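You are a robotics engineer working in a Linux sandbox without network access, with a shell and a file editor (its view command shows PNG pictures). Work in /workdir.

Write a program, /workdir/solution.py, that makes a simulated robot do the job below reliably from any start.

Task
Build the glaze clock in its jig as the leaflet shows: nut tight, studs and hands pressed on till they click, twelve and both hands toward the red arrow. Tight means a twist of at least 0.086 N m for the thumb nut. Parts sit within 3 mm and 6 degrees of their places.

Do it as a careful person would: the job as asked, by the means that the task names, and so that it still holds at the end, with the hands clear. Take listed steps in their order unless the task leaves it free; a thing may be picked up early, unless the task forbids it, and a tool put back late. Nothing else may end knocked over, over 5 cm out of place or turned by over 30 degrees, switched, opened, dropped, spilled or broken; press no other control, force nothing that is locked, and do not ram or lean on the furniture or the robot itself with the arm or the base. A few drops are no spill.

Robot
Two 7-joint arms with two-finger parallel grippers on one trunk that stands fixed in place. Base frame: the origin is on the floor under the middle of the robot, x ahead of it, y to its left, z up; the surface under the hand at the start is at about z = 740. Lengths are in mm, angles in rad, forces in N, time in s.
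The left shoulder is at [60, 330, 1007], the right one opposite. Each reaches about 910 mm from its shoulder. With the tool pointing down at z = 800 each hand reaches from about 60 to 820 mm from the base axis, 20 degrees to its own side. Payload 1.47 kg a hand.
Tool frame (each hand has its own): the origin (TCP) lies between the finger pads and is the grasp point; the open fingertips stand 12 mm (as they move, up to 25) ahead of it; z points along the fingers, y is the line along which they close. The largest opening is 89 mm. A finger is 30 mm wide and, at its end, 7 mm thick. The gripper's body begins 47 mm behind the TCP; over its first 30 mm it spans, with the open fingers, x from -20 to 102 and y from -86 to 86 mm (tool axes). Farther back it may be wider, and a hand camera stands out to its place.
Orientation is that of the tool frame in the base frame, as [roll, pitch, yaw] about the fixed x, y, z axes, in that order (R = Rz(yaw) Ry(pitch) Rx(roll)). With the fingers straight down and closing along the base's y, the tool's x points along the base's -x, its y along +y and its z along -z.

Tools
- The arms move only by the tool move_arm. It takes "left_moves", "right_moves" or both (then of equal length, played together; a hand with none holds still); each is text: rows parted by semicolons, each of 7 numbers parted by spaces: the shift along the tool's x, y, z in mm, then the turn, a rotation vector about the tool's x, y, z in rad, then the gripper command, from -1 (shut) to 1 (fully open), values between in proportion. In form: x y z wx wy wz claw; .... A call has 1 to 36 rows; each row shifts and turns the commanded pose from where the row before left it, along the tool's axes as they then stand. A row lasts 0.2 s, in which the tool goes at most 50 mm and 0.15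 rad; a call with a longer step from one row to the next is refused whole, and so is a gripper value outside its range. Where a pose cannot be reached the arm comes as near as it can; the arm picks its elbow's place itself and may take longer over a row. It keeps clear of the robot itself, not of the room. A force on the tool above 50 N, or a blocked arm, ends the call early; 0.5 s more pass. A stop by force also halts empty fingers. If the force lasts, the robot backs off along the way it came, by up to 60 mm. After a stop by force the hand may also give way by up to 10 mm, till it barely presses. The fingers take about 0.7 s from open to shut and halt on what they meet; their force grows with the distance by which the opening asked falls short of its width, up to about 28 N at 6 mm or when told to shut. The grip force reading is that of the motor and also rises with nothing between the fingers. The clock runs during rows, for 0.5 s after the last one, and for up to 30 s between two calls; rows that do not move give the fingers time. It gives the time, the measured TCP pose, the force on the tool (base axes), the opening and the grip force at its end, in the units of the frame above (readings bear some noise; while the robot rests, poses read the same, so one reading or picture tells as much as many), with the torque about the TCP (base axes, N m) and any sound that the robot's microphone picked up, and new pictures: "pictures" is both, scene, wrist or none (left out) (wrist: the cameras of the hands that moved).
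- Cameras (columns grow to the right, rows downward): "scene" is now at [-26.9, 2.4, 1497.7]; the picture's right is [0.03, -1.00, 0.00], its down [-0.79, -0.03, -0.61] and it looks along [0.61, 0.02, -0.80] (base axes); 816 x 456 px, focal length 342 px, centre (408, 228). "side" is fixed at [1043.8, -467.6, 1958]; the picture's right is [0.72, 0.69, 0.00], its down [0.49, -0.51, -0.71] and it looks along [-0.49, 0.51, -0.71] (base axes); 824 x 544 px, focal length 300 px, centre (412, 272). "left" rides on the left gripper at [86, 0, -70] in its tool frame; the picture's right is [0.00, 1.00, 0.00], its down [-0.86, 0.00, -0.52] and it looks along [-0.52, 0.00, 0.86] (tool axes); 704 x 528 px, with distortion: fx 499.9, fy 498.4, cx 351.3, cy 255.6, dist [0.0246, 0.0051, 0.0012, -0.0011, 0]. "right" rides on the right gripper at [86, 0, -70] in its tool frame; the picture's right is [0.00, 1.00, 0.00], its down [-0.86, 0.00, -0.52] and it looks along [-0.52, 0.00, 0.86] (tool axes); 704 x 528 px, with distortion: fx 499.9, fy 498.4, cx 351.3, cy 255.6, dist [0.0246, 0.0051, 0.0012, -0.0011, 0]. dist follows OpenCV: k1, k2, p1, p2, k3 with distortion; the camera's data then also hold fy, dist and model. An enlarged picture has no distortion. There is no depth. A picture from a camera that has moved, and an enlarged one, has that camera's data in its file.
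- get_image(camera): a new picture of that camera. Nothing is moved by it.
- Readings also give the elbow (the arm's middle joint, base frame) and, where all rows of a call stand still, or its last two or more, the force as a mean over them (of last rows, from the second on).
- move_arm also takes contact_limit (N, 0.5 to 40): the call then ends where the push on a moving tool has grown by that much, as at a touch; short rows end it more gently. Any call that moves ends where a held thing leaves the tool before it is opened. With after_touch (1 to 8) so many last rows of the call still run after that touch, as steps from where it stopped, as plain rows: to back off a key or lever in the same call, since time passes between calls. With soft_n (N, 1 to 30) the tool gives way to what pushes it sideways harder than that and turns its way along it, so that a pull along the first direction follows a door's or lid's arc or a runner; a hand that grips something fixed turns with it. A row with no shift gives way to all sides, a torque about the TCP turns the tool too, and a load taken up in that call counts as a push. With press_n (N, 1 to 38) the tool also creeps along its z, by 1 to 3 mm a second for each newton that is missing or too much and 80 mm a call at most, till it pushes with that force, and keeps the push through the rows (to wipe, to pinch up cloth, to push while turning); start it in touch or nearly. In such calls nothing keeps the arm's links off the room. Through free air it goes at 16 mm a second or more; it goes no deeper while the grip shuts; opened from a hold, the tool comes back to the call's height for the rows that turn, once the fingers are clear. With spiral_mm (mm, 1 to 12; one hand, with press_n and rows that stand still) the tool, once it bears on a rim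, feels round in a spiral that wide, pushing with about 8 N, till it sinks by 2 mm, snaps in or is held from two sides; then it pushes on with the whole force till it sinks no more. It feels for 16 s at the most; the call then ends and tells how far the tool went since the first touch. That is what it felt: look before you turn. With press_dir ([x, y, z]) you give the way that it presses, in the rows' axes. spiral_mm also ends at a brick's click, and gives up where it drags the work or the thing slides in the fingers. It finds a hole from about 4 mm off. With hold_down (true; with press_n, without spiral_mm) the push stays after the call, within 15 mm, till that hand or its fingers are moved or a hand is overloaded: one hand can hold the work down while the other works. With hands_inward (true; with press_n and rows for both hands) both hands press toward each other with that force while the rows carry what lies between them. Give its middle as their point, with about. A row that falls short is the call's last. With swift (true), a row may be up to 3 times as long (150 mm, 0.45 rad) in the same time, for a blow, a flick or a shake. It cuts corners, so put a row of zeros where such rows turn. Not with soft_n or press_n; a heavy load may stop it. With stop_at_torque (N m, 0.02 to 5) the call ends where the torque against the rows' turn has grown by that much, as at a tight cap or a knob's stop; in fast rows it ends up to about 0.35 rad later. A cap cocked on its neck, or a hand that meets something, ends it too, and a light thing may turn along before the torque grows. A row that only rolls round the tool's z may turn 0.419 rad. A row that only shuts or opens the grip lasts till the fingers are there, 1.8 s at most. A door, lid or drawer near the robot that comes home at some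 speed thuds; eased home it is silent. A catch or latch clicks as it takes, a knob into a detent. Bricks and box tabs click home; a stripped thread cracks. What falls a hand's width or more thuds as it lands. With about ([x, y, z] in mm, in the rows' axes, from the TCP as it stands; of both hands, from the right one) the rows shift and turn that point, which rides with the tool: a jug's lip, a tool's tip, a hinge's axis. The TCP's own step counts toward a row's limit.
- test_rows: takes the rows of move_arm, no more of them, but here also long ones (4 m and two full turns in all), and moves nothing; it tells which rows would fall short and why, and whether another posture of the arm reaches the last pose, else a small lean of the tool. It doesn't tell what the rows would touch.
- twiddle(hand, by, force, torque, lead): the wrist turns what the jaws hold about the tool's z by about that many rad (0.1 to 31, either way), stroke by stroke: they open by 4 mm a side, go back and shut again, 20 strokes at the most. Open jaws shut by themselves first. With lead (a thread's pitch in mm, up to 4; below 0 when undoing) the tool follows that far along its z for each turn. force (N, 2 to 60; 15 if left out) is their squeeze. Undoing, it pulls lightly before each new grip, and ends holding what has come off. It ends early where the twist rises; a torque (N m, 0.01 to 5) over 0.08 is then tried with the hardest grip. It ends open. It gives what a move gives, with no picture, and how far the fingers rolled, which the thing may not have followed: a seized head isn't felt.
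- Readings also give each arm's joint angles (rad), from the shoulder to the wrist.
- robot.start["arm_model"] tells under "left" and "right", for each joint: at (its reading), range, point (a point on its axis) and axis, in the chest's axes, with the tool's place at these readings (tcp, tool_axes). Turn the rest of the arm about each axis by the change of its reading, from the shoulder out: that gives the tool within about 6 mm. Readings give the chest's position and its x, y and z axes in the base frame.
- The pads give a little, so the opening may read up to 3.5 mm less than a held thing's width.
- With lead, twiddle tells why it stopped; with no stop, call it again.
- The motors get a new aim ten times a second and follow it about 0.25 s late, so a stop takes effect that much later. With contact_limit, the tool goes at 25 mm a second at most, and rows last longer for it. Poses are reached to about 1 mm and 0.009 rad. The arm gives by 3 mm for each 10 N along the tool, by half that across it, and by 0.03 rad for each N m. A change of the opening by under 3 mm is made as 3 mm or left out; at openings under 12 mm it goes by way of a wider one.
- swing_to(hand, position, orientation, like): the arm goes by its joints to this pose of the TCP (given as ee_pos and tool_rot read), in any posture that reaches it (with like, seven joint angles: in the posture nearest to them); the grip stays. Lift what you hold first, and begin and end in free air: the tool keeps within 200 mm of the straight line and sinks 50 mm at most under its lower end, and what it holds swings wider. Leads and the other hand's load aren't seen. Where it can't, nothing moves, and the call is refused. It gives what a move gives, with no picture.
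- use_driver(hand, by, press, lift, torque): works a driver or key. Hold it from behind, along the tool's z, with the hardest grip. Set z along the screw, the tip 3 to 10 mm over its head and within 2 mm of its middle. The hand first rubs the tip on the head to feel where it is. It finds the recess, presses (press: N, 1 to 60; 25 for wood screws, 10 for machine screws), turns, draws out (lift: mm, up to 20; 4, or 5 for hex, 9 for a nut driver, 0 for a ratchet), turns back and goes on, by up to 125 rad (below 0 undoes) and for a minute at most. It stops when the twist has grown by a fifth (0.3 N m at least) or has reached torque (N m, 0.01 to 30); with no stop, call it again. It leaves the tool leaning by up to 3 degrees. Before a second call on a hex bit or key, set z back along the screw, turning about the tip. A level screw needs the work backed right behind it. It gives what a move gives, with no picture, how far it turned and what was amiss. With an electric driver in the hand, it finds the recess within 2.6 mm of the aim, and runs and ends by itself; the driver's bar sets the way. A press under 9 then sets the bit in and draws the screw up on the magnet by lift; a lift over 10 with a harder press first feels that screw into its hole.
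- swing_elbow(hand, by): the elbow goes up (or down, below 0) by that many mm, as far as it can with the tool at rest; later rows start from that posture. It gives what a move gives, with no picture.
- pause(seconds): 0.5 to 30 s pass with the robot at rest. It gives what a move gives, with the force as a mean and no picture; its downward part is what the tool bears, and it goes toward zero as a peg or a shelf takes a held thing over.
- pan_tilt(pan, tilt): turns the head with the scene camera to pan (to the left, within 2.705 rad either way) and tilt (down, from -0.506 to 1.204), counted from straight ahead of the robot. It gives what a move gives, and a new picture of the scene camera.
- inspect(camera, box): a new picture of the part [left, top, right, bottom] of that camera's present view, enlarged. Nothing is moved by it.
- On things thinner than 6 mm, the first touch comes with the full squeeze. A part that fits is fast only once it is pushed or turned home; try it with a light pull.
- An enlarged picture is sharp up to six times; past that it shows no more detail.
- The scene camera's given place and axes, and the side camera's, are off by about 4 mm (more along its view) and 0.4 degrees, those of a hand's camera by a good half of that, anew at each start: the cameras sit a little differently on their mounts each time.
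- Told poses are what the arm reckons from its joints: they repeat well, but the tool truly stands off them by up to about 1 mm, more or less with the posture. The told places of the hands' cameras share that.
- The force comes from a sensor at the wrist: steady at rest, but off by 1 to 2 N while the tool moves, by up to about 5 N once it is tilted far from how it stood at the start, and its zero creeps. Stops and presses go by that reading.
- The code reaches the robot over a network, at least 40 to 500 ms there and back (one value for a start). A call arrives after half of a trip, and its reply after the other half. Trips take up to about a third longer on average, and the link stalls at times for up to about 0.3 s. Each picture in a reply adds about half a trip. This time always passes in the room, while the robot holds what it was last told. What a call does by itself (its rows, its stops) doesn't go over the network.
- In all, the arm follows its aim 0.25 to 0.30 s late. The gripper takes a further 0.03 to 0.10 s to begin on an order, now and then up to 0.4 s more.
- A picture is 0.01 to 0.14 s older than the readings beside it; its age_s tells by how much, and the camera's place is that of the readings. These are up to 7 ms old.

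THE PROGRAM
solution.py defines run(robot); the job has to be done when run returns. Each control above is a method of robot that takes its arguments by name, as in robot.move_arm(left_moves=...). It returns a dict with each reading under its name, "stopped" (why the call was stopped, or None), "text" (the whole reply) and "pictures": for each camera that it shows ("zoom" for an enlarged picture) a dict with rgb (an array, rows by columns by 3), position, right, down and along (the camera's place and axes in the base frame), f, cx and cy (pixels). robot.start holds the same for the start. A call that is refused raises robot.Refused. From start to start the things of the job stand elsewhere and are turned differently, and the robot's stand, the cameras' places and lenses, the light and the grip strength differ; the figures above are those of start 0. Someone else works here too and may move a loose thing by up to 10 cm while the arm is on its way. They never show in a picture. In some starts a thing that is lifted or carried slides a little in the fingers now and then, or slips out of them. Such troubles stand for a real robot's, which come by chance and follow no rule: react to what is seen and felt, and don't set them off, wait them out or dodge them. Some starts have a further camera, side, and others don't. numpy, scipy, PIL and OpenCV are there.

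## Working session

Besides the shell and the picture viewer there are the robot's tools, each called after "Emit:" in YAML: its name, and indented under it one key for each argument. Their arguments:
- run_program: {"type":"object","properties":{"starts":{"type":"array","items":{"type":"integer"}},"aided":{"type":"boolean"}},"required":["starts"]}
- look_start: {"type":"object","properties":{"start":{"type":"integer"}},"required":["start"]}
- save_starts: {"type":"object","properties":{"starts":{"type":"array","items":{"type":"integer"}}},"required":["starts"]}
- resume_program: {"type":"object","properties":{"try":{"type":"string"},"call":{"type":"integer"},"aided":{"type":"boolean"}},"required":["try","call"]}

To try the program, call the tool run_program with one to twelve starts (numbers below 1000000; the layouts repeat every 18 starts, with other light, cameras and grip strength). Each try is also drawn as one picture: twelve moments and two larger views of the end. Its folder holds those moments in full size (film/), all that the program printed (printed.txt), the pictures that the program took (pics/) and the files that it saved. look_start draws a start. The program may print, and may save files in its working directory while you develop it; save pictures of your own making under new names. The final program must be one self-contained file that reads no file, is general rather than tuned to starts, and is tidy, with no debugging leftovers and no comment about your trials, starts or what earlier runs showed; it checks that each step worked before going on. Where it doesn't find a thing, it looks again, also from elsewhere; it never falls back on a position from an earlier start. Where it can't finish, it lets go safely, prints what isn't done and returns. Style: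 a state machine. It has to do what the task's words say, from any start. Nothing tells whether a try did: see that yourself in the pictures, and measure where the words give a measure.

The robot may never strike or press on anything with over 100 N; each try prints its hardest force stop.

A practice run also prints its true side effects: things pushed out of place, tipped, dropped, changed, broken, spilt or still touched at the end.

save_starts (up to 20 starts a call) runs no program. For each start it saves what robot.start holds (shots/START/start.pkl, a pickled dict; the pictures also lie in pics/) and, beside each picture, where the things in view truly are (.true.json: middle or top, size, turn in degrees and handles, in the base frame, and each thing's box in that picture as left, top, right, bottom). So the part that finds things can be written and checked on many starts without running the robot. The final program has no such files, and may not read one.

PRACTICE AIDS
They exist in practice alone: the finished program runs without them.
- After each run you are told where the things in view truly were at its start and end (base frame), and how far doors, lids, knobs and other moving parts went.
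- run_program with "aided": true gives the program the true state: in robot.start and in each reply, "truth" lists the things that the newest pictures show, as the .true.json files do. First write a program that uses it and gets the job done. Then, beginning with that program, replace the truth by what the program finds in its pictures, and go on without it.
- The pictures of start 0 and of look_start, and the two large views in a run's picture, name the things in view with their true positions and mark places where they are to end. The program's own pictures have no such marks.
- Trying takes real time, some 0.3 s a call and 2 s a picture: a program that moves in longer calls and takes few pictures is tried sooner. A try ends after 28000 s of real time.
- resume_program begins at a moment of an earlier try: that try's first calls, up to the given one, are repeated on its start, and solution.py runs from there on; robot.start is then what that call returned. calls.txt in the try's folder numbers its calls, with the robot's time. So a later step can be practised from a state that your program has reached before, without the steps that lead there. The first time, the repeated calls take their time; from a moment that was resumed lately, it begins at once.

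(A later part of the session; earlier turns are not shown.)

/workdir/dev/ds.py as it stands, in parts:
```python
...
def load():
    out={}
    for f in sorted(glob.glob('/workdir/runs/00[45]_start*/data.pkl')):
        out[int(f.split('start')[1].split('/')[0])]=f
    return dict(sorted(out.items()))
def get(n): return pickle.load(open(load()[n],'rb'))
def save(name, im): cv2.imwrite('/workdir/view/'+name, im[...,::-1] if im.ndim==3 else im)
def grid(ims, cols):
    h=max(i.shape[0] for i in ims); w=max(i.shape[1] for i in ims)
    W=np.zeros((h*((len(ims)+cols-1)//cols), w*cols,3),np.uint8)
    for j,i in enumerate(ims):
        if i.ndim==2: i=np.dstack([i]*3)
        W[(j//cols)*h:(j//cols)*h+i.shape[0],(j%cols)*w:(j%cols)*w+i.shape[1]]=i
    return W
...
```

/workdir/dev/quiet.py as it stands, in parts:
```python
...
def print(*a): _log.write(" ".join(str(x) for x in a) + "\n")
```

```bash
cd /workdir; cat dev/base.py dev/ds.py dev/quiet.py dev/mont.py dev/ex4.py
```

```text
import math, pickle, time
import numpy as np, cv2
from scipy.spatial.transform import Rotation as Rot

def rpy(r): return Rot.from_euler('xyz', r).as_matrix()
def Rz(a): return Rot.from_euler('z', a).as_matrix()
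def Ry(a): return Rot.from_euler('y', a).as_matrix()
def Rx(a): return Rot.from_euler('x', a).as_matrix()
DOWN = np.diag([-1., 1., -1.])
def down(yaw=0., pitch=0.):
    return Rz(yaw) @ DOWN @ Ry(pitch)

class Bot:
    def __init__(s, robot):
        s.r = robot; s.last = robot.start
        s.p = {h: np.array(robot.start[h + '_ee_pos'], float) for h in ('left', 'right')}
        s.R = {h: rpy(robot.start[h + '_tool_rot']) for h in ('left', 'right')}
        s.g = {h: robot.start[h + '_width'] / 44.5 - 1 for h in ('left', 'right')}
    def sync(s, h):
        s.p[h] = np.array(s.last[h + '_ee_pos'], float); s.R[h] = rpy(s.last[h + '_tool_rot'])
    def rows(s, h, p, R, g, step=45., turn=0.14):
        p0, R0 = s.p[h], s.R[h]
        w = Rot.from_matrix(R0.T @ R).as_rotvec()
        n = max(1, int(math.ceil(max(np.linalg.norm(p - p0) / step, np.linalg.norm(w) / turn))))
        out = []
        for i in range(n):
            Ri = R0 @ Rot.from_rotvec(w * i / n).as_matrix()
            out.append(list(Ri.T @ (p - p0) / n) + list(w / n) + [g])
        return out
    def go(s, h, p=None, R=None, g=None, step=45., turn=0.14, still=0, **kw):
        p = s.p[h] if p is None else np.array(p, float)
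        R = s.R[h] if R is None else R
        g = s.g[h] if g is None else g
        rows = s.rows(h, p, R, g, step, turn) + [[0] * 6 + [g]] * still
        for i in range(0, len(rows), 36):
            t = '; '.join(' '.join('%.5f' % v for v in r) for r in rows[i:i + 36])
            s.last = s.r.move_arm(**{h + '_moves': t}, **kw)
            if s.last['stopped']: break
        s.p[h], s.R[h], s.g[h] = p, R, g
        e = np.array(s.last[h + '_ee_pos']) - p
        er = np.linalg.norm(Rot.from_matrix(rpy(s.last[h + '_tool_rot']).T @ R).as_rotvec())
        print('go', h, np.round(p, 1), 'err', np.round(e, 1), round(er, 4), 'w', s.last[h + '_width'], 'F', s.last[h + '_ft_force'], 'stop', s.last['stopped'], 't', s.last['time_s'])
        if s.last['stopped']: s.sync(h)
        return s.last

def axang(a, t):
    K = np.array([[0,-a[2],a[1]],[a[2],0,-a[0]],[-a[1],a[0],0]])
    return np.eye(3) + math.sin(t)*K + (1-math.cos(t))*K@K
class Kin:
    def __init__(s, start, h):
        m = start['arm_model'][h]
        C = np.array(start['chest axes']).T; c = np.array(start['chest position'])
        s.q0 = np.array(m['at']); s.lim = np.array(m['range'])
        s.pt = np.array(m['point'])@C.T + c; s.ax = np.array(m['axis'])@C.T
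        s.ax /= np.linalg.norm(s.ax,axis=1)[:,None]
        s.tcp = C@np.array(m['tcp']) + c; s.Rt = Rot.from_matrix(C@np.array(m['tool_axes']).T).as_matrix()
        s.sg = np.sign(s.ax[0][2])
    def fk(s, q):
        R = np.eye(3); t = np.zeros(3); P=[]; A=[]
        for i in range(7):
            P.append(R@s.pt[i]+t); A.append(R@s.ax[i])
            Ri = axang(s.ax[i], q[i]-s.q0[i])
            t = t + R@(s.pt[i]-Ri@s.pt[i]); R = R@Ri
        return R@s.tcp+t, R@s.Rt, np.array(P), np.array(A)
    def ik(s, p, R, q3=0.):
        w = p - 200*R[:,2] - s.pt[0]
        q = np.array([s.sg*math.atan2(w[1], w[0]) - q3*0.7, 0.4, q3, 1.7, 0, 1.3, 0])
        free = [0,1,3,4,5,6]
        for it in range(60):
            pp, RR, P, A = s.fk(q)
            if it == 0:
                d = RR.T@R; q[6] += math.atan2(d[1,0]-d[0,1], d[0,0]+d[1,1])*np.sign(A[6]@RR[:,2]); continue
            e = np.r_[(p-pp)/300, Rot.from_matrix(R@RR.T).as_rotvec()]
            if np.abs(e).max() < 1e-4: break
            J = np.r_[np.cross(A, pp-P).T/300, A.T][:,free]
            dq = J.T@np.linalg.solve(J@J.T+1e-3*np.eye(6), e)
            q[free] += dq*min(1, 0.5/np.abs(dq).max())
        q[6] = (q[6]+math.pi)%(2*math.pi)-math.pi
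        return q, np.abs(e).max()
def swing(b, h, p, R, q3=0.):
    k = Kin(b.r.start, h); p = np.array(p, float)
    q, e = k.ik(p, R, q3)
    t0 = b.last['time_s']
    try:
        b.last = b.r.swing_to(hand=h, position=[float(v) for v in p], orientation=[float(v) for v in Rot.from_matrix(R).as_euler('xyz')], like=[float(v) for v in q])
    except b.r.Refused as ex:
        print('refused', ex, q); return
    b.sync(h)
    print('swing', h, p, 'q', np.round(q,2), round(e,4), 'got', b.last[h+'_joint angles'], 'err', np.round(b.p[h]-p,1), 'dt', round(b.last['time_s']-t0,1), b.last['stopped'])
def zoom_at(robot, b, h, P, half):
    """enlarged picture of hand h's camera round base point P, half width in mm"""
    R = rpy(b.last[h+'_tool_rot']); c = np.array(b.last[h+'_ee_pos']) + R@[86,0,-70]
    A = np.array([[0,1,0],[-.8555,0,-.5177],[-.5177,0,.8555]])@R.T
    v = A@(np.array(P)-c); pic = robot.start['pictures'][h]
    u0, v0 = pic['cx']+pic['f']*v[0]/v[2], pic['cy']+pic['f']*v[1]/v[2]
    r = max(pic['f']*half/v[2], 59)
    u0 = min(max(u0, r), 704-r); v0 = min(max(v0, .75*r), 528-.75*r)
    return robot.inspect(camera=h, box=[int(u0-r), int(v0-.75*r), int(u0+r), int(v0+.75*r)])
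def cam_pose(P, dist, az, el):
    """tool pose whose camera looks at P from direction az (where the camera stands), el from the vertical"""
    R = down(az+math.pi, math.radians(31.18)-el)
    al = R@[-.5177,0,.8555]
    return np.array(P)-dist*al-R@[86,0,-70], R
import pickle, glob, numpy as np, cv2
def load():
    out={}
    for f in sorted(glob.glob('/workdir/runs/00[45]_start*/data.pkl')):
        out[int(f.split('start')[1].split('/')[0])]=f
    return dict(sorted(out.items()))
def get(n): return pickle.load(open(load()[n],'rb'))
def save(name, im): cv2.imwrite('/workdir/view/'+name, im[...,::-1] if im.ndim==3 else im)
def grid(ims, cols):
    h=max(i.shape[0] for i in ims); w=max(i.shape[1] for i in ims)
    W=np.zeros((h*((len(ims)+cols-1)//cols), w*cols,3),np.uint8)
    for j,i in enumerate(ims):
        if i.ndim==2: i=np.dstack([i]*3)
        W[(j//cols)*h:(j//cols)*h+i.shape[0],(j%cols)*w:(j%cols)*w+i.shape[1]]=i
    return W
import json, math
def pic(run,name):
    p=json.load(open(f'/workdir/runs/{run}/pics/{name}.json')); p['rgb']=cv2.imread(f'/workdir/runs/{run}/pics/{name}.png')[...,::-1].copy(); return p
def told(h):
    import lib
    return lib.pose((85.65,0,-70.8 if h=='left' else -69.9), lib.NOMINAL_MOUNT[:3,:3])
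def hview(p,h,M):
    import lib
    T=lib.told_camera(p)@lib.inverse(told(h)); return lib.View(p,T@M,T)
def rect(v,frame,u0,u1,v0,v1,sc,a=0,b=1,off=0,step=10):
    """rectified plane of frame: axis a to the right, b upward, third = off"""
    import lib
    U,W=np.meshgrid(np.arange(u0,u1,1/sc),np.arange(v1,v0,-1/sc)); P=np.zeros(U.shape+(3,))+off; P[...,a]=U; P[...,b]=W
    im=v.sample(v.project(lib.apply(frame,P)),v.rgb).copy()
    for u in np.arange(math.ceil(u0/step)*step,u1,step):
        x=int((u-u0)*sc); im[::4,x]=(255,0,255); cv2.putText(im,str(int(u)),(x+1,10),0,.35,(255,255,255))
    for w in np.arange(math.ceil(v0/step)*step,v1,step):
        y=min(int((v1-w)*sc),len(im)-1); im[y,::4]=(255,0,255); cv2.putText(im,str(int(w)),(1,y-1),0,.35,(255,255,255))
    return im
def draw(v,frame,out,im=None,col=(255,0,0),k=1):
    import lib
    im=cv2.resize(v.rgb,None,fx=k,fy=k) if im is None else im
    for p in v.project(lib.apply(frame,out[0])): cv2.circle(im,(int(p[0]*k),int(p[1]*k)),1,col,-1)
    return im
_log = open("log.txt", "w", buffering=1)
def print(*a): _log.write(" ".join(str(x) for x in a) + "\n")
import sys
from PIL import Image
out, cols = sys.argv[1], int(sys.argv[2]); sc=float(sys.argv[3])
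ims=[Image.open(f).convert('RGB') for f in sys.argv[4:]]
ims=[i.resize((int(i.width*sc),int(i.height*sc)),Image.LANCZOS) for i in ims]
w=max(i.width for i in ims); h=max(i.height for i in ims)
W=Image.new('RGB',(w*cols,h*((len(ims)+cols-1)//cols)))
for j,i in enumerate(ims): W.paste(i,((j%cols)*w,(j//cols)*h))
W.save(out)
def run(robot):
    b = Bot(robot); pi = math.pi; data = []
    def keep(tag, r):
        for k, p in r['pictures'].items():
            data.append(dict(tag=tag, cam=k, pic=p, read={k: v for k, v in b.last.items() if k not in ('pictures', 'truth')}))
    tr = robot.start['truth']; tr = tr['things'] if isinstance(tr, dict) else tr
    F = np.array([t['centre'] for t in tr if t['name'] == 'clock face'][0])
    swing(b, 'left', F+[0,0,110], down(pi))
    for yaw in (0, -1.5, -0.7, 0.7, 1.5, 2.3):
        keep('cal', b.go('left', F+[0,0,110], down(pi+yaw), still=3, pictures='wrist'))
    for dp, pitch in (([0,0,180],0), ([-40,0,150],0.3), ([0,0,60],0)):
        keep('cal', b.go('left', F+dp, down(pi, pitch), still=3, pictures='wrist'))
    P = F+[-130,20,0]; P[2] = 800
    keep('f89', b.go('left', P, down(pi), still=3, pictures='wrist'))
    for w in (50, 30, 16):
        b.go('left', g=w/44.5-1, still=5); keep('f%d' % w, robot.inspect(camera='left', box=[176,264,528,528]))
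    b.go('left', g=-1, still=5)
    print('positioning')
    for d in ([10,0,0],[0.5,0,0],[0.5,0,0],[-0.5,0,0],[0,0.3,0],[0,0.3,0],[0,-0.3,0],[0,0,-20],[-30,20,10],[0,0,0],[0,0,0],[20,-20,-10]):
        b.go('left', b.p['left']+d)
    for k in range(2):
        p = b.p['left'].copy(); p[2] = 755
        r = b.go('left', p, contact_limit=4, step=3 if k else 45); print(r['text'])
        r = robot.pause(seconds=0.5); print(r['left_ee_pos'], r['left_ft_force'])
        b.go('left', b.p['left']+[0,0,10], g=-1 if k else 16/44.5-1, still=2)
    pickle.dump(dict(data=data, start=robot.start, F=F), open('data.pkl', 'wb'))
```

View /workdir/start0/pics/000_scene.png

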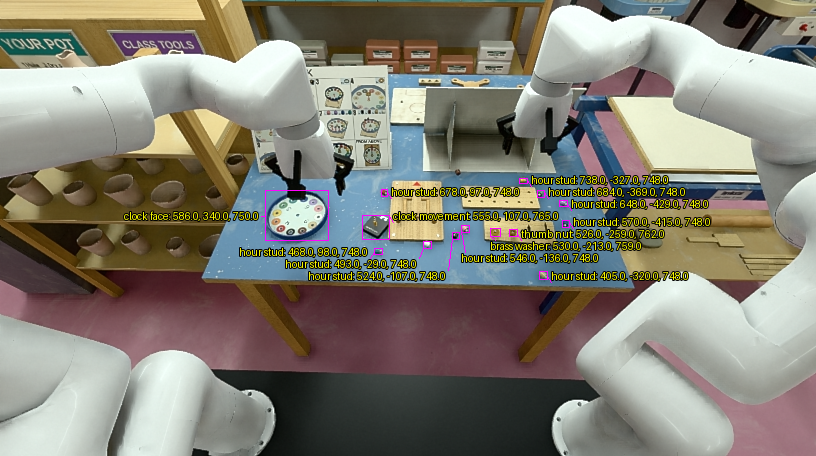

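```bash
cd /workdir; ls shots/0 shots/0/pics; python -c "
import json
t=json.load(open('shots/0/pics/000_scene.true.json'))
print(t.keys() if isinstance(t,dict) else len(t))
for x in (t['things'] if isinstance(t,dict) else t): print(x)
"; ls view | head -100; ls runs/003_start0/pics
```

```text
shots/0:
pics
start.pkl

shots/0/pics:
000_left.json
000_left.png
000_left.true.json
000_right.json
000_right.png
000_right.true.json
000_scene.json
000_scene.png
000_scene.true.json
000_side.json
000_side.png
000_side.true.json
dict_keys(['time_s', 'things'])
{'name': 'clock movement', 'centre': [555.0, 107.0, 765.0], 'size': [56.0, 74.0, 50.0], 'yaw': -121.0, 'tilt': 0, 'foot_top_z': [740.0, 790.0], 'box': [362, 215, 389, 239]}
{'name': 'clock face', 'centre': [586.0, 340.0, 750.0], 'size': [172.0, 172.0, 20.0], 'yaw': 55.0, 'tilt': 0, 'foot_top_z': [740.0, 760.0], 'box': [265, 190, 328, 240]}
{'name': 'brass washer', 'centre': [530.0, -213.0, 759.0], 'size': [24.0, 24.0, 2.0], 'yaw': -95.0, 'tilt': 0, 'foot_top_z': [758.0, 760.0], 'box': [490, 228, 500, 236]}
{'name': 'thumb nut', 'centre': [526.0, -259.0, 762.0], 'size': [19.0, 19.0, 8.0], 'yaw': -95.0, 'tilt': 0, 'foot_top_z': [758.0, 766.0], 'box': [509, 229, 517, 236]}
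{'name': 'hour stud', 'centre': [678.0, 97.0, 748.0], 'size': [16.0, 16.0, 20.0], 'yaw': -52.0, 'tilt': 92, 'foot_top_z': [738.0, 757.0], 'box': [381, 189, 387, 196]}
{'name': 'hour stud', 'centre': [735.0, -367.0, 748.0], 'size': [16.0, 16.0, 20.0], 'yaw': -39.0, 'tilt': 92, 'foot_top_z': [738.0, 757.0]}
{'name': 'hour stud', 'centre': [738.0, -327.0, 748.0], 'size': [16.0, 16.0, 20.0], 'yaw': -161.0, 'tilt': 92, 'foot_top_z': [738.0, 757.0], 'box': [519, 178, 527, 183]}
{'name': 'hour stud', 'centre': [684.0, -369.0, 748.0], 'size': [16.0, 16.0, 20.0], 'yaw': -144.0, 'tilt': 92, 'foot_top_z': [738.0, 757.0], 'box': [537, 190, 544, 197]}
{'name': 'hour stud', 'centre': [468.0, 98.0, 748.0], 'size': [16.0, 16.0, 20.0], 'yaw': -19.0, 'tilt': 92, 'foot_top_z': [738.0, 757.0], 'box': [374, 248, 382, 254]}
{'name': 'hour stud', 'centre': [570.0, -415.0, 748.0], 'size': [16.0, 16.0, 20.0], 'yaw': 82.0, 'tilt': 92, 'foot_top_z': [738.0, 757.0], 'box': [562, 220, 569, 227]}
{'name': 'hour stud', 'centre': [648.0, -429.0, 748.0], 'size': [16.0, 16.0, 20.0], 'yaw': -56.0, 'tilt': 92, 'foot_top_z': [738.0, 757.0], 'box': [559, 200, 567, 206]}
{'name': 'hour stud', 'centre': [546.0, -136.0, 748.0], 'size': [16.0, 16.0, 20.0], 'yaw': -74.0, 'tilt': 92, 'foot_top_z': [738.0, 757.0], 'box': [461, 225, 469, 232]}
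{'name': 'hour stud', 'centre': [493.0, -29.0, 748.0], 'size': [16.0, 16.0, 20.0], 'yaw': 150.0, 'tilt': 92, 'foot_top_z': [736.0, 759.0], 'box': [423, 241, 431, 248]}
{'name': 'hour stud', 'centre': [405.0, -320.0, 748.0], 'size': [16.0, 16.0, 20.0], 'yaw': 147.0, 'tilt': 92, 'foot_top_z': [738.0, 757.0], 'box': [539, 271, 547, 279]}
{'name': 'hour stud', 'centre': [771.0, -129.0, 748.0], 'size': [16.0, 16.0, 20.0], 'yaw': 87.0, 'tilt': 92, 'foot_top_z': [738.0, 757.0]}
{'name': 'hour stud', 'centre': [524.0, -107.0, 748.0], 'size': [16.0, 16.0, 20.0], 'yaw': 59.0, 'tilt': 92, 'foot_top_z': [737.0, 759.0], 'box': [452, 232, 459, 239]}
a.png
b.png
c.png
scenes0.png
scenes1.png
scenes2.png
000_left.json
000_left.png
000_right.json
000_right.png
000_scene.json
000_scene.png
000_side.json
000_side.png
003_zoom.json
003_zoom.png
005_zoom.json
005_zoom.png
007_zoom.json
007_zoom.png
010_zoom.json
010_zoom.png
011_zoom.json
011_zoom.png
014_zoom.json
014_zoom.png
018_zoom.json
018_zoom.png
019_zoom.json
019_zoom.png
021_zoom.json
021_zoom.png
028_left.json
028_left.png
029_right.json
029_right.png
035_left.json
035_left.png
036_right.json
036_right.png
037_zoom.json
037_zoom.png
```

```bash
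cd /workdir/dev; cat ex3.py; python -c "
import ds, numpy as np
d=ds.get(18)
for x in d['data']: print(x['tag'],x['cam'],x['pic']['rgb'].shape, round(x['pic']['f']), np.round(x['pic']['position']))
ims=[x['pic']['rgb'] for x in d['data'] if x['tag']=='scenezoom']
ds.save('a.png', ds.grid(ims,2))
ims=[x['pic']['rgb'] for x in d['data'] if x['tag'] in ('face','movement','jig','fittings','stud')]
import cv2
ds.save('b.png', cv2.resize(ds.grid(ims,4),None,fx=.65,fy=.65,interpolation=cv2.INTER_AREA))
"
```

```text
def scene_box(pic, P, half):
    v = np.array([pic['right'], pic['down'], pic['along']]) @ (np.array(P) - pic['position'])
    u0, v0 = pic['cx'] + pic['f']*v[0]/v[2], pic['cy'] + pic['f']*v[1]/v[2]
    r = pic['f']*half/v[2]; q = r*456/816
    return [int(u0-r), int(v0-q), int(u0+r), int(v0+q)]
def run(robot):
    b = Bot(robot); pi = math.pi; rad = math.radians
    data = []
    def keep(tag, r):
        for k, p in r['pictures'].items():
            data.append(dict(tag=tag, cam=k, pic=p, truth=r.get('truth'), read={k: v for k, v in b.last.items() if k not in ('pictures', 'truth')}))
    swing(b, 'left', [330, 430, 1000], down(pi+.3)); swing(b, 'right', [330, -430, 1000], down(pi-.3))
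    r = robot.get_image(camera='scene'); keep('scene', r); pic = r['pictures']['scene']
    T = {}
    def note(r):
        tr = r.get('truth'); tr = tr['things'] if isinstance(tr, dict) else tr
        for t in tr or []: T[(t['name'], tuple(t['centre']))] = t
    note(robot.start); note(r)
    def one(n): return np.array([t['centre'] for t in T.values() if t['name'] == n][0])
    J = one('brass washer') + [66, 213, 0]; J[2] = 752
    for dy in (300, 0, -300):
        for dx in (-110, 110):
            r = robot.inspect(camera='scene', box=scene_box(pic, J+[dx, dy, -10], 200)); keep('scenezoom', r); note(r)
    def look(h, P, yaw, up, half, tag, dx=0):
        R = down(yaw); p = np.array(P, float) + [0, 0, up] + R[:,0]*dx
        k = Kin(robot.start, h)
        for t in (0, .15, .3, .45):
            az = math.atan2(p[1]-k.pt[0][1], p[0]-k.pt[0][0])
            Rt = Rz(az)@Ry(-t)@Rz(-az); pp = np.array(P)+Rt@(p-P)
            if k.ik(pp, Rt@R)[1] < 1e-3 and k.ik(pp, Rt@R)[0][3] < 3: break
        swing(b, h, pp, Rt@R)
        keep(tag, zoom_at(robot, b, h, P, half) if half else robot.get_image(camera=h))
    look('left', one('clock face'), pi, 130, 0, 'face')
    look('left', one('clock movement'), pi, 90, 75, 'movement')
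    look('left', J, pi, 170, 0, 'jig')
    swing(b, 'left', [330, 430, 1000], down(pi+.3))
    look('right', one('brass washer')+[5, -70, 0], pi, 110, 0, 'fittings')
    studs = [t for t in T.values() if t['name'] == 'hour stud' and t['centre'][1] < 60 and t['centre'][0] < J[0]+130]
    studs.sort(key=lambda t: (-abs(t['tilt']-92), t['centre'][1]))
    for i, t in enumerate(studs[:6]):
        look('right', t['centre'], pi+(0.6 if i % 2 else 0), 80, 55, 'stud')
    pickle.dump(dict(data=data, truth=list(T.values()), start={k: v for k, v in robot.start.items()}), open('data.pkl', 'wb'))
scene scene (456, 816, 3) 357 [ -26.    2. 1498.]
scenezoom zoom (456, 816, 3) 1869 [ -26.    2. 1498.]
scenezoom zoom (456, 816, 3) 2140 [ -26.    2. 1498.]
scenezoom zoom (456, 816, 3) 1865 [ -26.    2. 1498.]
scenezoom zoom (456, 816, 3) 2124 [ -26.    2. 1498.]
scenezoom zoom (456, 816, 3) 1842 [ -26.    2. 1498.]
scenezoom zoom (456, 816, 3) 2124 [ -26.    2. 1498.]
face left (528, 704, 3) 500 [672. 340. 951.]
movement zoom (525, 704, 3) 843 [640. 108. 926.]
jig left (528, 704, 3) 500 [682.   1. 993.]
fittings right (528, 704, 3) 500 [ 621. -283.  939.]
stud zoom (525, 704, 3) 1096 [ 734. -429.  898.]
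stud zoom (525, 704, 3) 1100 [ 640. -366.  897.]
stud zoom (525, 704, 3) 1100 [ 769. -370.  898.]
stud zoom (525, 704, 3) 1096 [ 476. -272.  898.]
stud zoom (525, 704, 3) 1096 [ 632. -135.  898.]
stud zoom (525, 704, 3) 1100 [596. -59. 898.]
```

View /workdir/view/a.png

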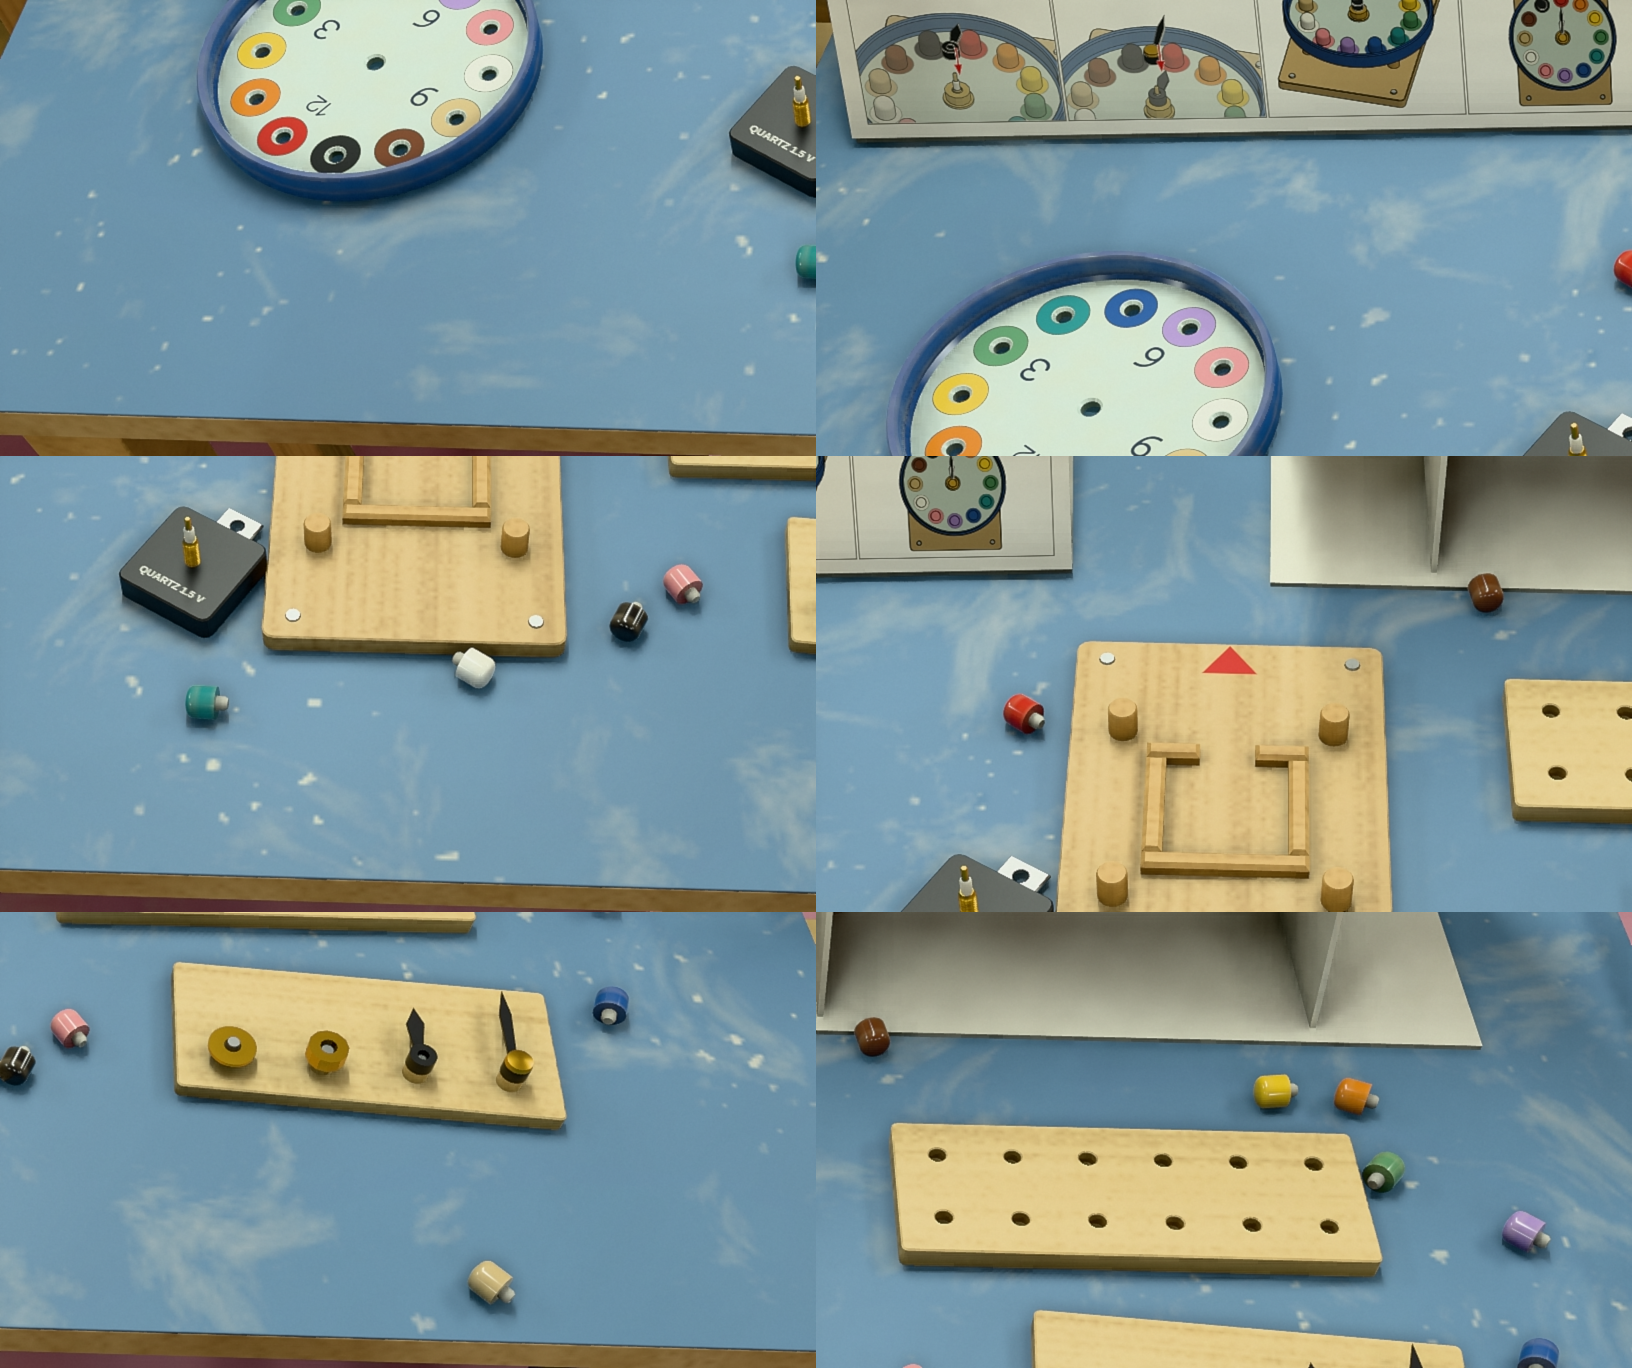

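View /workdir/view/b.png

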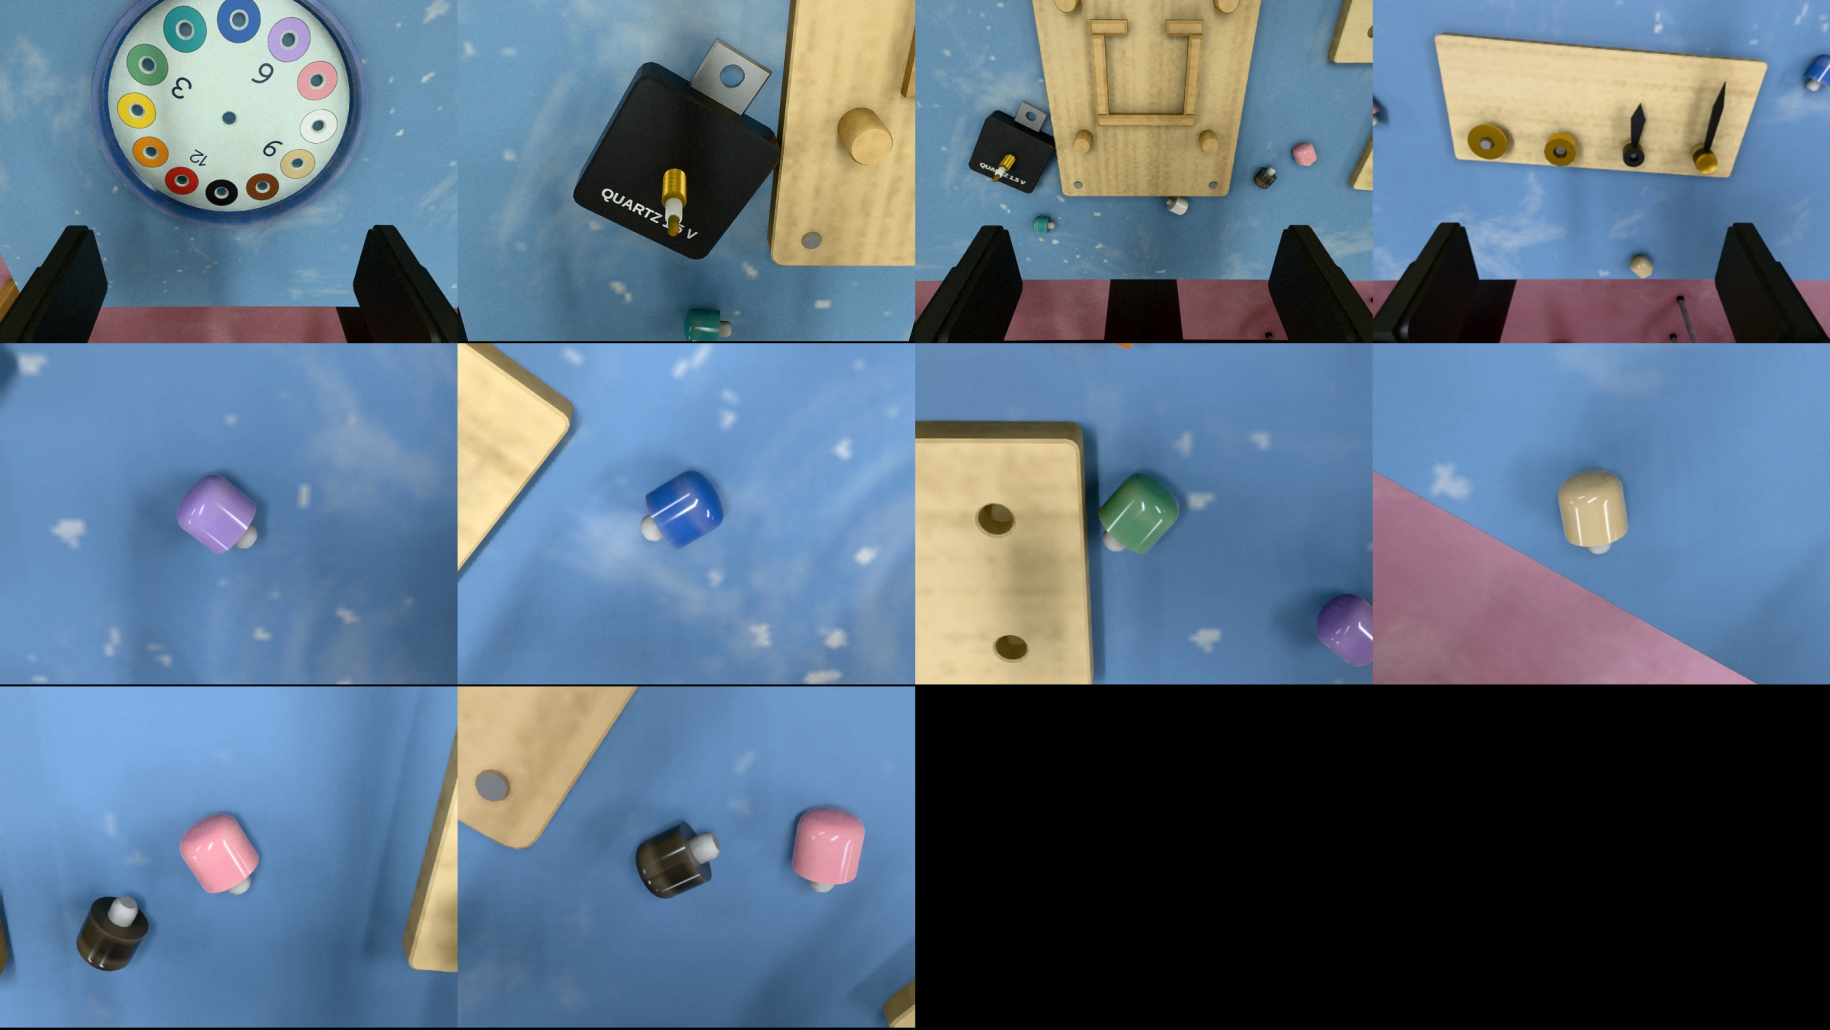

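```bash
cd /workdir; cat runs/006_start18/log.txt | cut -c1-220 | tail -42; cd dev; python -c "
import ds, numpy as np
for n in ds.load():
    d=ds.get(n); T=d['truth']
    o=[]
    seen=set()
    for t in T:
        if t['name'] not in ('hour stud','clock face','clock movement','thumb nut','brass washer','hour hand','minute hand') and t['name'] not in seen:
            seen.add(t['name']); o.append((t['name'][:10],t['centre'],t['size'],t['yaw'],t['tilt']))
    if n in (18,19,24,27): print(n,o)
"
```

```text
right_ee_pos: [440.0, -142.1, 1049.3]
right_tool_rot: [3.141, 0.0, 3.141]
right_ft_force: [0.1, 0.0, 0.0]
right_wrist_torque: [-0.01, 0.01, 0.01]
right_width: 88.8
right_grip_force: 0.0
right_joint angles: [1.454, -0.309, -0.866, 1.998, -0.239, 1.354, -2.477]
right_elbow: [93.0, -390.9, 1295.9]
left joints allow a turn about the tool's z of: [3.142, -3.84]
chest position: [0.2, -0.0, 1007.1]
chest axes: [[1.0, 0.0, 0.0], [0.0, 1.0, -0.0001], [0.0, 0.0001, 1.0]]
head pan, tilt: [0.028, 0.909]
stops so far: 1, the hardest at 50 N
stopped in row 1 (left hand): the force on the tool passed its limit at 50 N (the readings are from after the stop); the commanded pose is now the measured one
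[456.1, 360.7, 764.7] [0.0, -0.2, -0.1]
go left [456.3 360.8 774.9] err [ 0.  -0.2 -0.2] 0.0 w 16.0 F [-0.1, -0.2, -0.1] stop None t 52.7
go left [456.3 360.8 755. ] err [ 0.   0.  10.3] 0.0 w 16.0 F [-0.1, -0.2, 0.5] stop stopped in row 5 (left hand): the force on the tool changed by as much as was asked; the commanded pose now lies on the row's line, as 
time_s: 54.4
left_ee_pos: [456.3, 360.8, 765.3]
left_tool_rot: [3.14, 0.0, 0.003]
left_ft_force: [-0.1, -0.2, 0.5]
left_wrist_torque: [0.03, 0.01, 0.0]
left_width: 16.0
left_grip_force: 0.0
left_joint angles: [0.016, 0.175, -0.089, 2.515, 0.038, 0.452, -0.105]
left_elbow: [163.1, 333.1, 1286.1]
right_ee_pos: [440.0, -142.1, 1049.3]
right_tool_rot: [3.141, 0.0, 3.141]
right_ft_force: [0.0, 0.1, -0.2]
right_wrist_torque: [-0.01, -0.01, 0.0]
right_width: 88.8
right_grip_force: 0.0
right_joint angles: [1.454, -0.309, -0.866, 1.998, -0.239, 1.354, -2.477]
right_elbow: [93.0, -390.9, 1295.9]
left joints allow a turn about the tool's z of: [3.142, -3.316]
chest position: [0.2, -0.0, 1007.1]
chest axes: [[1.0, 0.0, 0.0], [0.0, 1.0, 0.0], [0.0, 0.0, 1.0]]
head pan, tilt: [0.028, 0.909]
stops so far: 1, the hardest at 50 N
stopped in row 5 (left hand): the force on the tool changed by as much as was asked; the commanded pose now lies on the row's line, as far along as the tool got
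[456.2, 360.8, 765.3] [-0.1, -0.3, 0.3]
go left [456.3 360.8 775.3] err [0.2 0.  0.1] 0.0 w 0.0 F [0.1, 0.0, -0.2] stop None t 56.7
18 []
19 []
24 []
27 []
```

```bash
cd /workdir; ls shots/*/pics/000_side.png; python - <<'E'
import cv2,glob,numpy as np
ims=[]
for f in sorted(glob.glob('shots/*/pics/000_side.png'))[:4]:
    im=cv2.imread(f); ims.append(cv2.resize(im[130:400,200:620],None,fx=2,fy=2,interpolation=cv2.INTER_CUBIC))
import sys; sys.path.insert(0,'dev'); import ds
cv2.imwrite('view/a.png',ds.grid(ims,2))
E
```

```text
shots/0/pics/000_side.png
shots/1/pics/000_side.png
shots/10/pics/000_side.png
shots/11/pics/000_side.png
shots/12/pics/000_side.png
shots/13/pics/000_side.png
shots/14/pics/000_side.png
shots/15/pics/000_side.png
shots/16/pics/000_side.png
shots/17/pics/000_side.png
shots/2/pics/000_side.png
shots/3/pics/000_side.png
shots/4/pics/000_side.png
shots/5/pics/000_side.png
shots/6/pics/000_side.png
shots/7/pics/000_side.png
shots/8/pics/000_side.png
shots/9/pics/000_side.png
```

View /workdir/view/a.png

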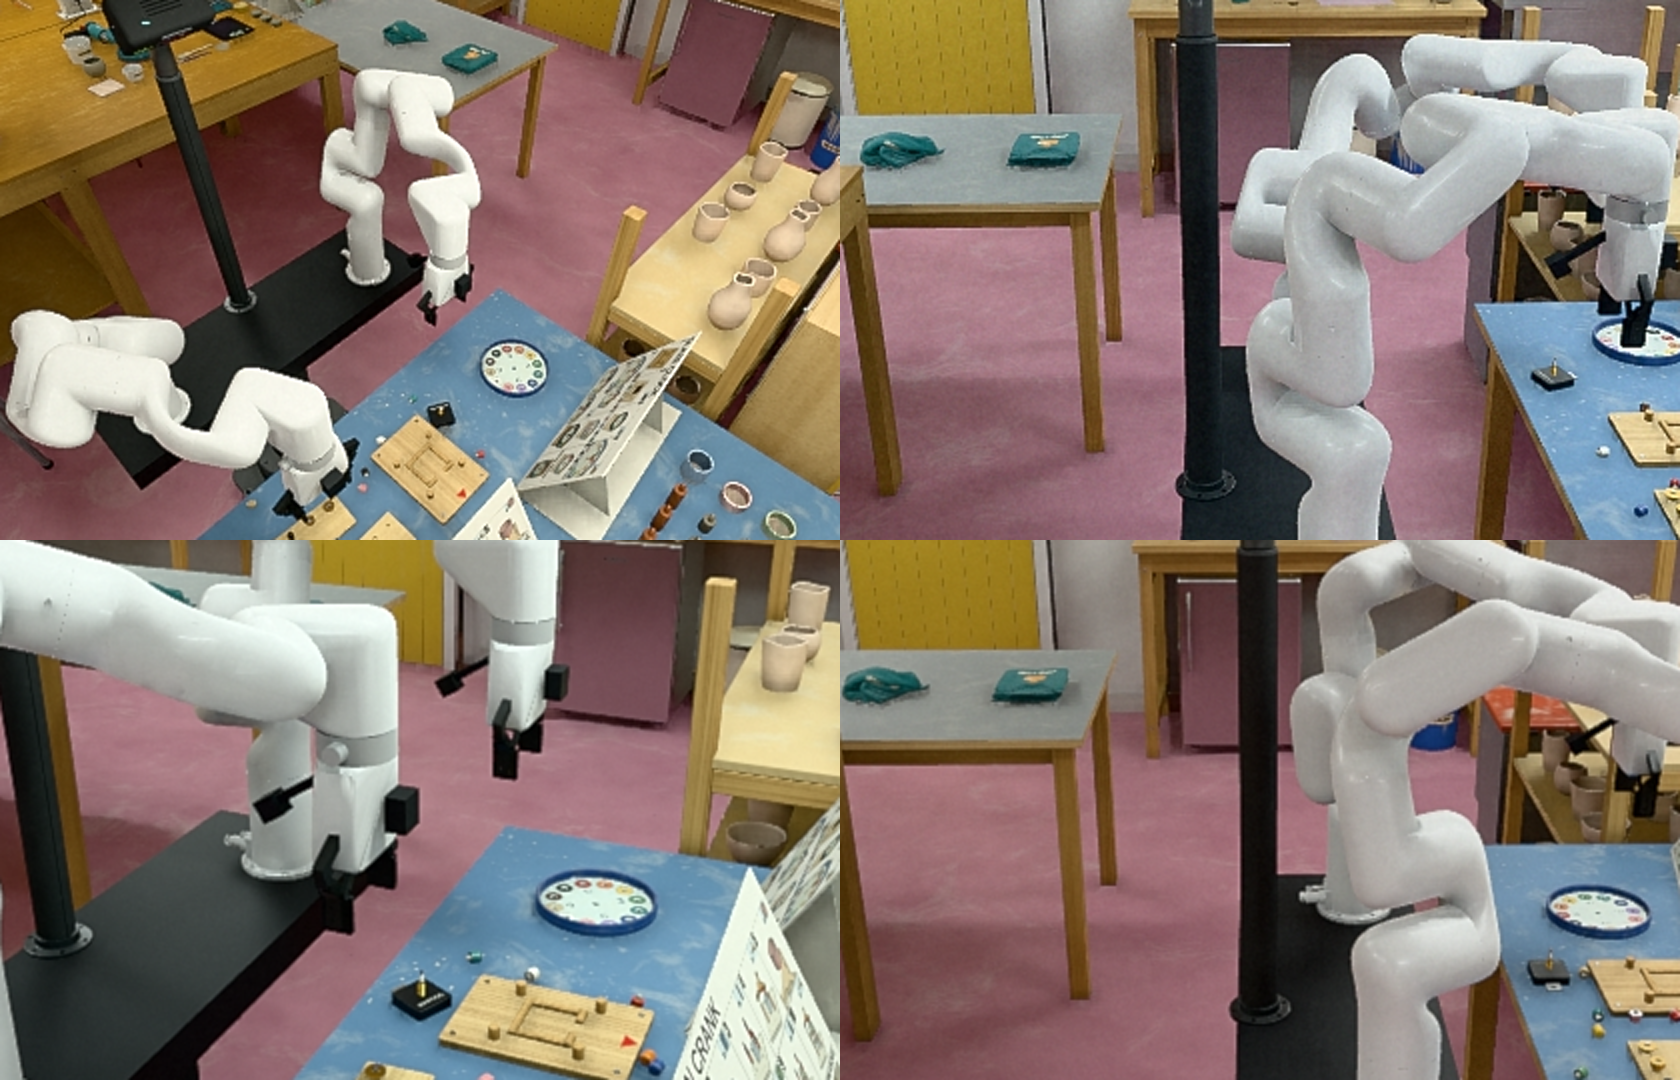

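```bash
cd /workdir; head -30 runs/006_start18/log.txt | cut -c1-160 | tail -18; python - <<'E'
import cv2,glob,numpy as np,json
import sys; sys.path.insert(0,'dev'); import ds
ims=[]
for n in (0,1,10,11):
    im=cv2.imread(f'shots/{n}/pics/000_side.png'); ims.append(im)
cv2.imwrite('view/a.png',ds.grid(ims,2))
names=set()
for f in glob.glob('shots/*/pics/*.true.json'):
    for t in json.load(open(f))['things']: names.add(t['name'])
print(names)
for n in range(18):
    o={}
    for f in glob.glob(f'shots/{n}/pics/*.true.json'):
        for t in json.load(open(f))['things']:
            if 'leaf' in t['name'] or 'rack' in t['name']: o[t['name']]=(t['centre'],t['size'],t['yaw'])
    print(n,o)
E
```

```text
go left [456. 360. 800.] err [-0.7 -0.4 -0.6] 0.0039 w 30.0 F [0.3, -0.1, 0.0] stop None t 34.5
go left [456. 360. 800.] err [-0.7 -0.4 -0.6] 0.0039 w 16.0 F [0.2, -0.1, 0.1] stop None t 36.7
go left [456. 360. 800.] err [-0.7 -0.4 -0.6] 0.0039 w 0.0 F [0.0, -0.1, 0.0] stop None t 38.8
positioning
go left [466. 360. 800.] err [-0.7  0.  -0.7] 0.0034 w 0.0 F [-0.2, -0.1, 0.0] stop None t 39.6
go left [466.5 360.  800. ] err [ 0.  -0.1 -0.4] 0.0039 w 0.0 F [-0.1, 0.0, -0.1] stop None t 40.5
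go left [467. 360. 800.] err [-0.5 -0.1 -0.5] 0.0039 w 0.0 F [0.0, 0.1, -0.2] stop None t 41.3
go left [466.5 360.  800. ] err [ 0.  -0.1 -0.4] 0.0039 w 0.0 F [0.1, 0.1, 0.0] stop None t 42.1
go left [466.5 360.3 800. ] err [ 0.  -0.4 -0.4] 0.0039 w 0.0 F [0.0, 0.2, 0.0] stop None t 43.0
go left [466.5 360.6 800. ] err [-0.1  0.6 -0.4] 0.0039 w 0.0 F [-0.2, 0.1, -0.2] stop None t 43.8
go left [466.5 360.3 800. ] err [-0.2 -0.2 -0.7] 0.0039 w 0.0 F [0.0, 0.0, -0.2] stop None t 44.7
go left [466.5 360.3 780. ] err [-0.4 -0.3 -0.6] 0.0026 w 0.0 F [-0.1, -0.1, 0.1] stop None t 45.5
go left [436.5 380.3 790. ] err [-0.4  0.  -0.5] 0.0045 w 0.0 F [-0.1, -0.2, 0.2] stop None t 46.4
go left [436.5 380.3 790. ] err [-0.5  0.2 -0.8] 0.0039 w 0.0 F [-0.1, -0.2, 0.2] stop None t 47.2
go left [436.5 380.3 790. ] err [-0.4  0.2 -0.8] 0.0039 w 0.0 F [0.2, -0.1, 0.2] stop None t 48.0
go left [456.5 360.3 780. ] err [-0.3  0.6 -0.9] 0.0034 w 0.0 F [0.1, -0.3, 0.4] stop None t 48.9
go left [456.5 360.3 755. ] err [-0.2  0.5  9.9] 0.0034 w 0.0 F [0.2, -0.2, -0.1] stop stopped in row 1 (left hand): the force on the tool passed its limit at 5
time_s: 50.4
{'brass washer', 'clock face', 'hour stud', 'clock movement', 'thumb nut'}
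0 {}
1 {}
2 {}
3 {}
4 {}
5 {}
6 {}
7 {}
8 {}
9 {}
10 {}
11 {}
12 {}
13 {}
14 {}
15 {}
16 {}
17 {}
```

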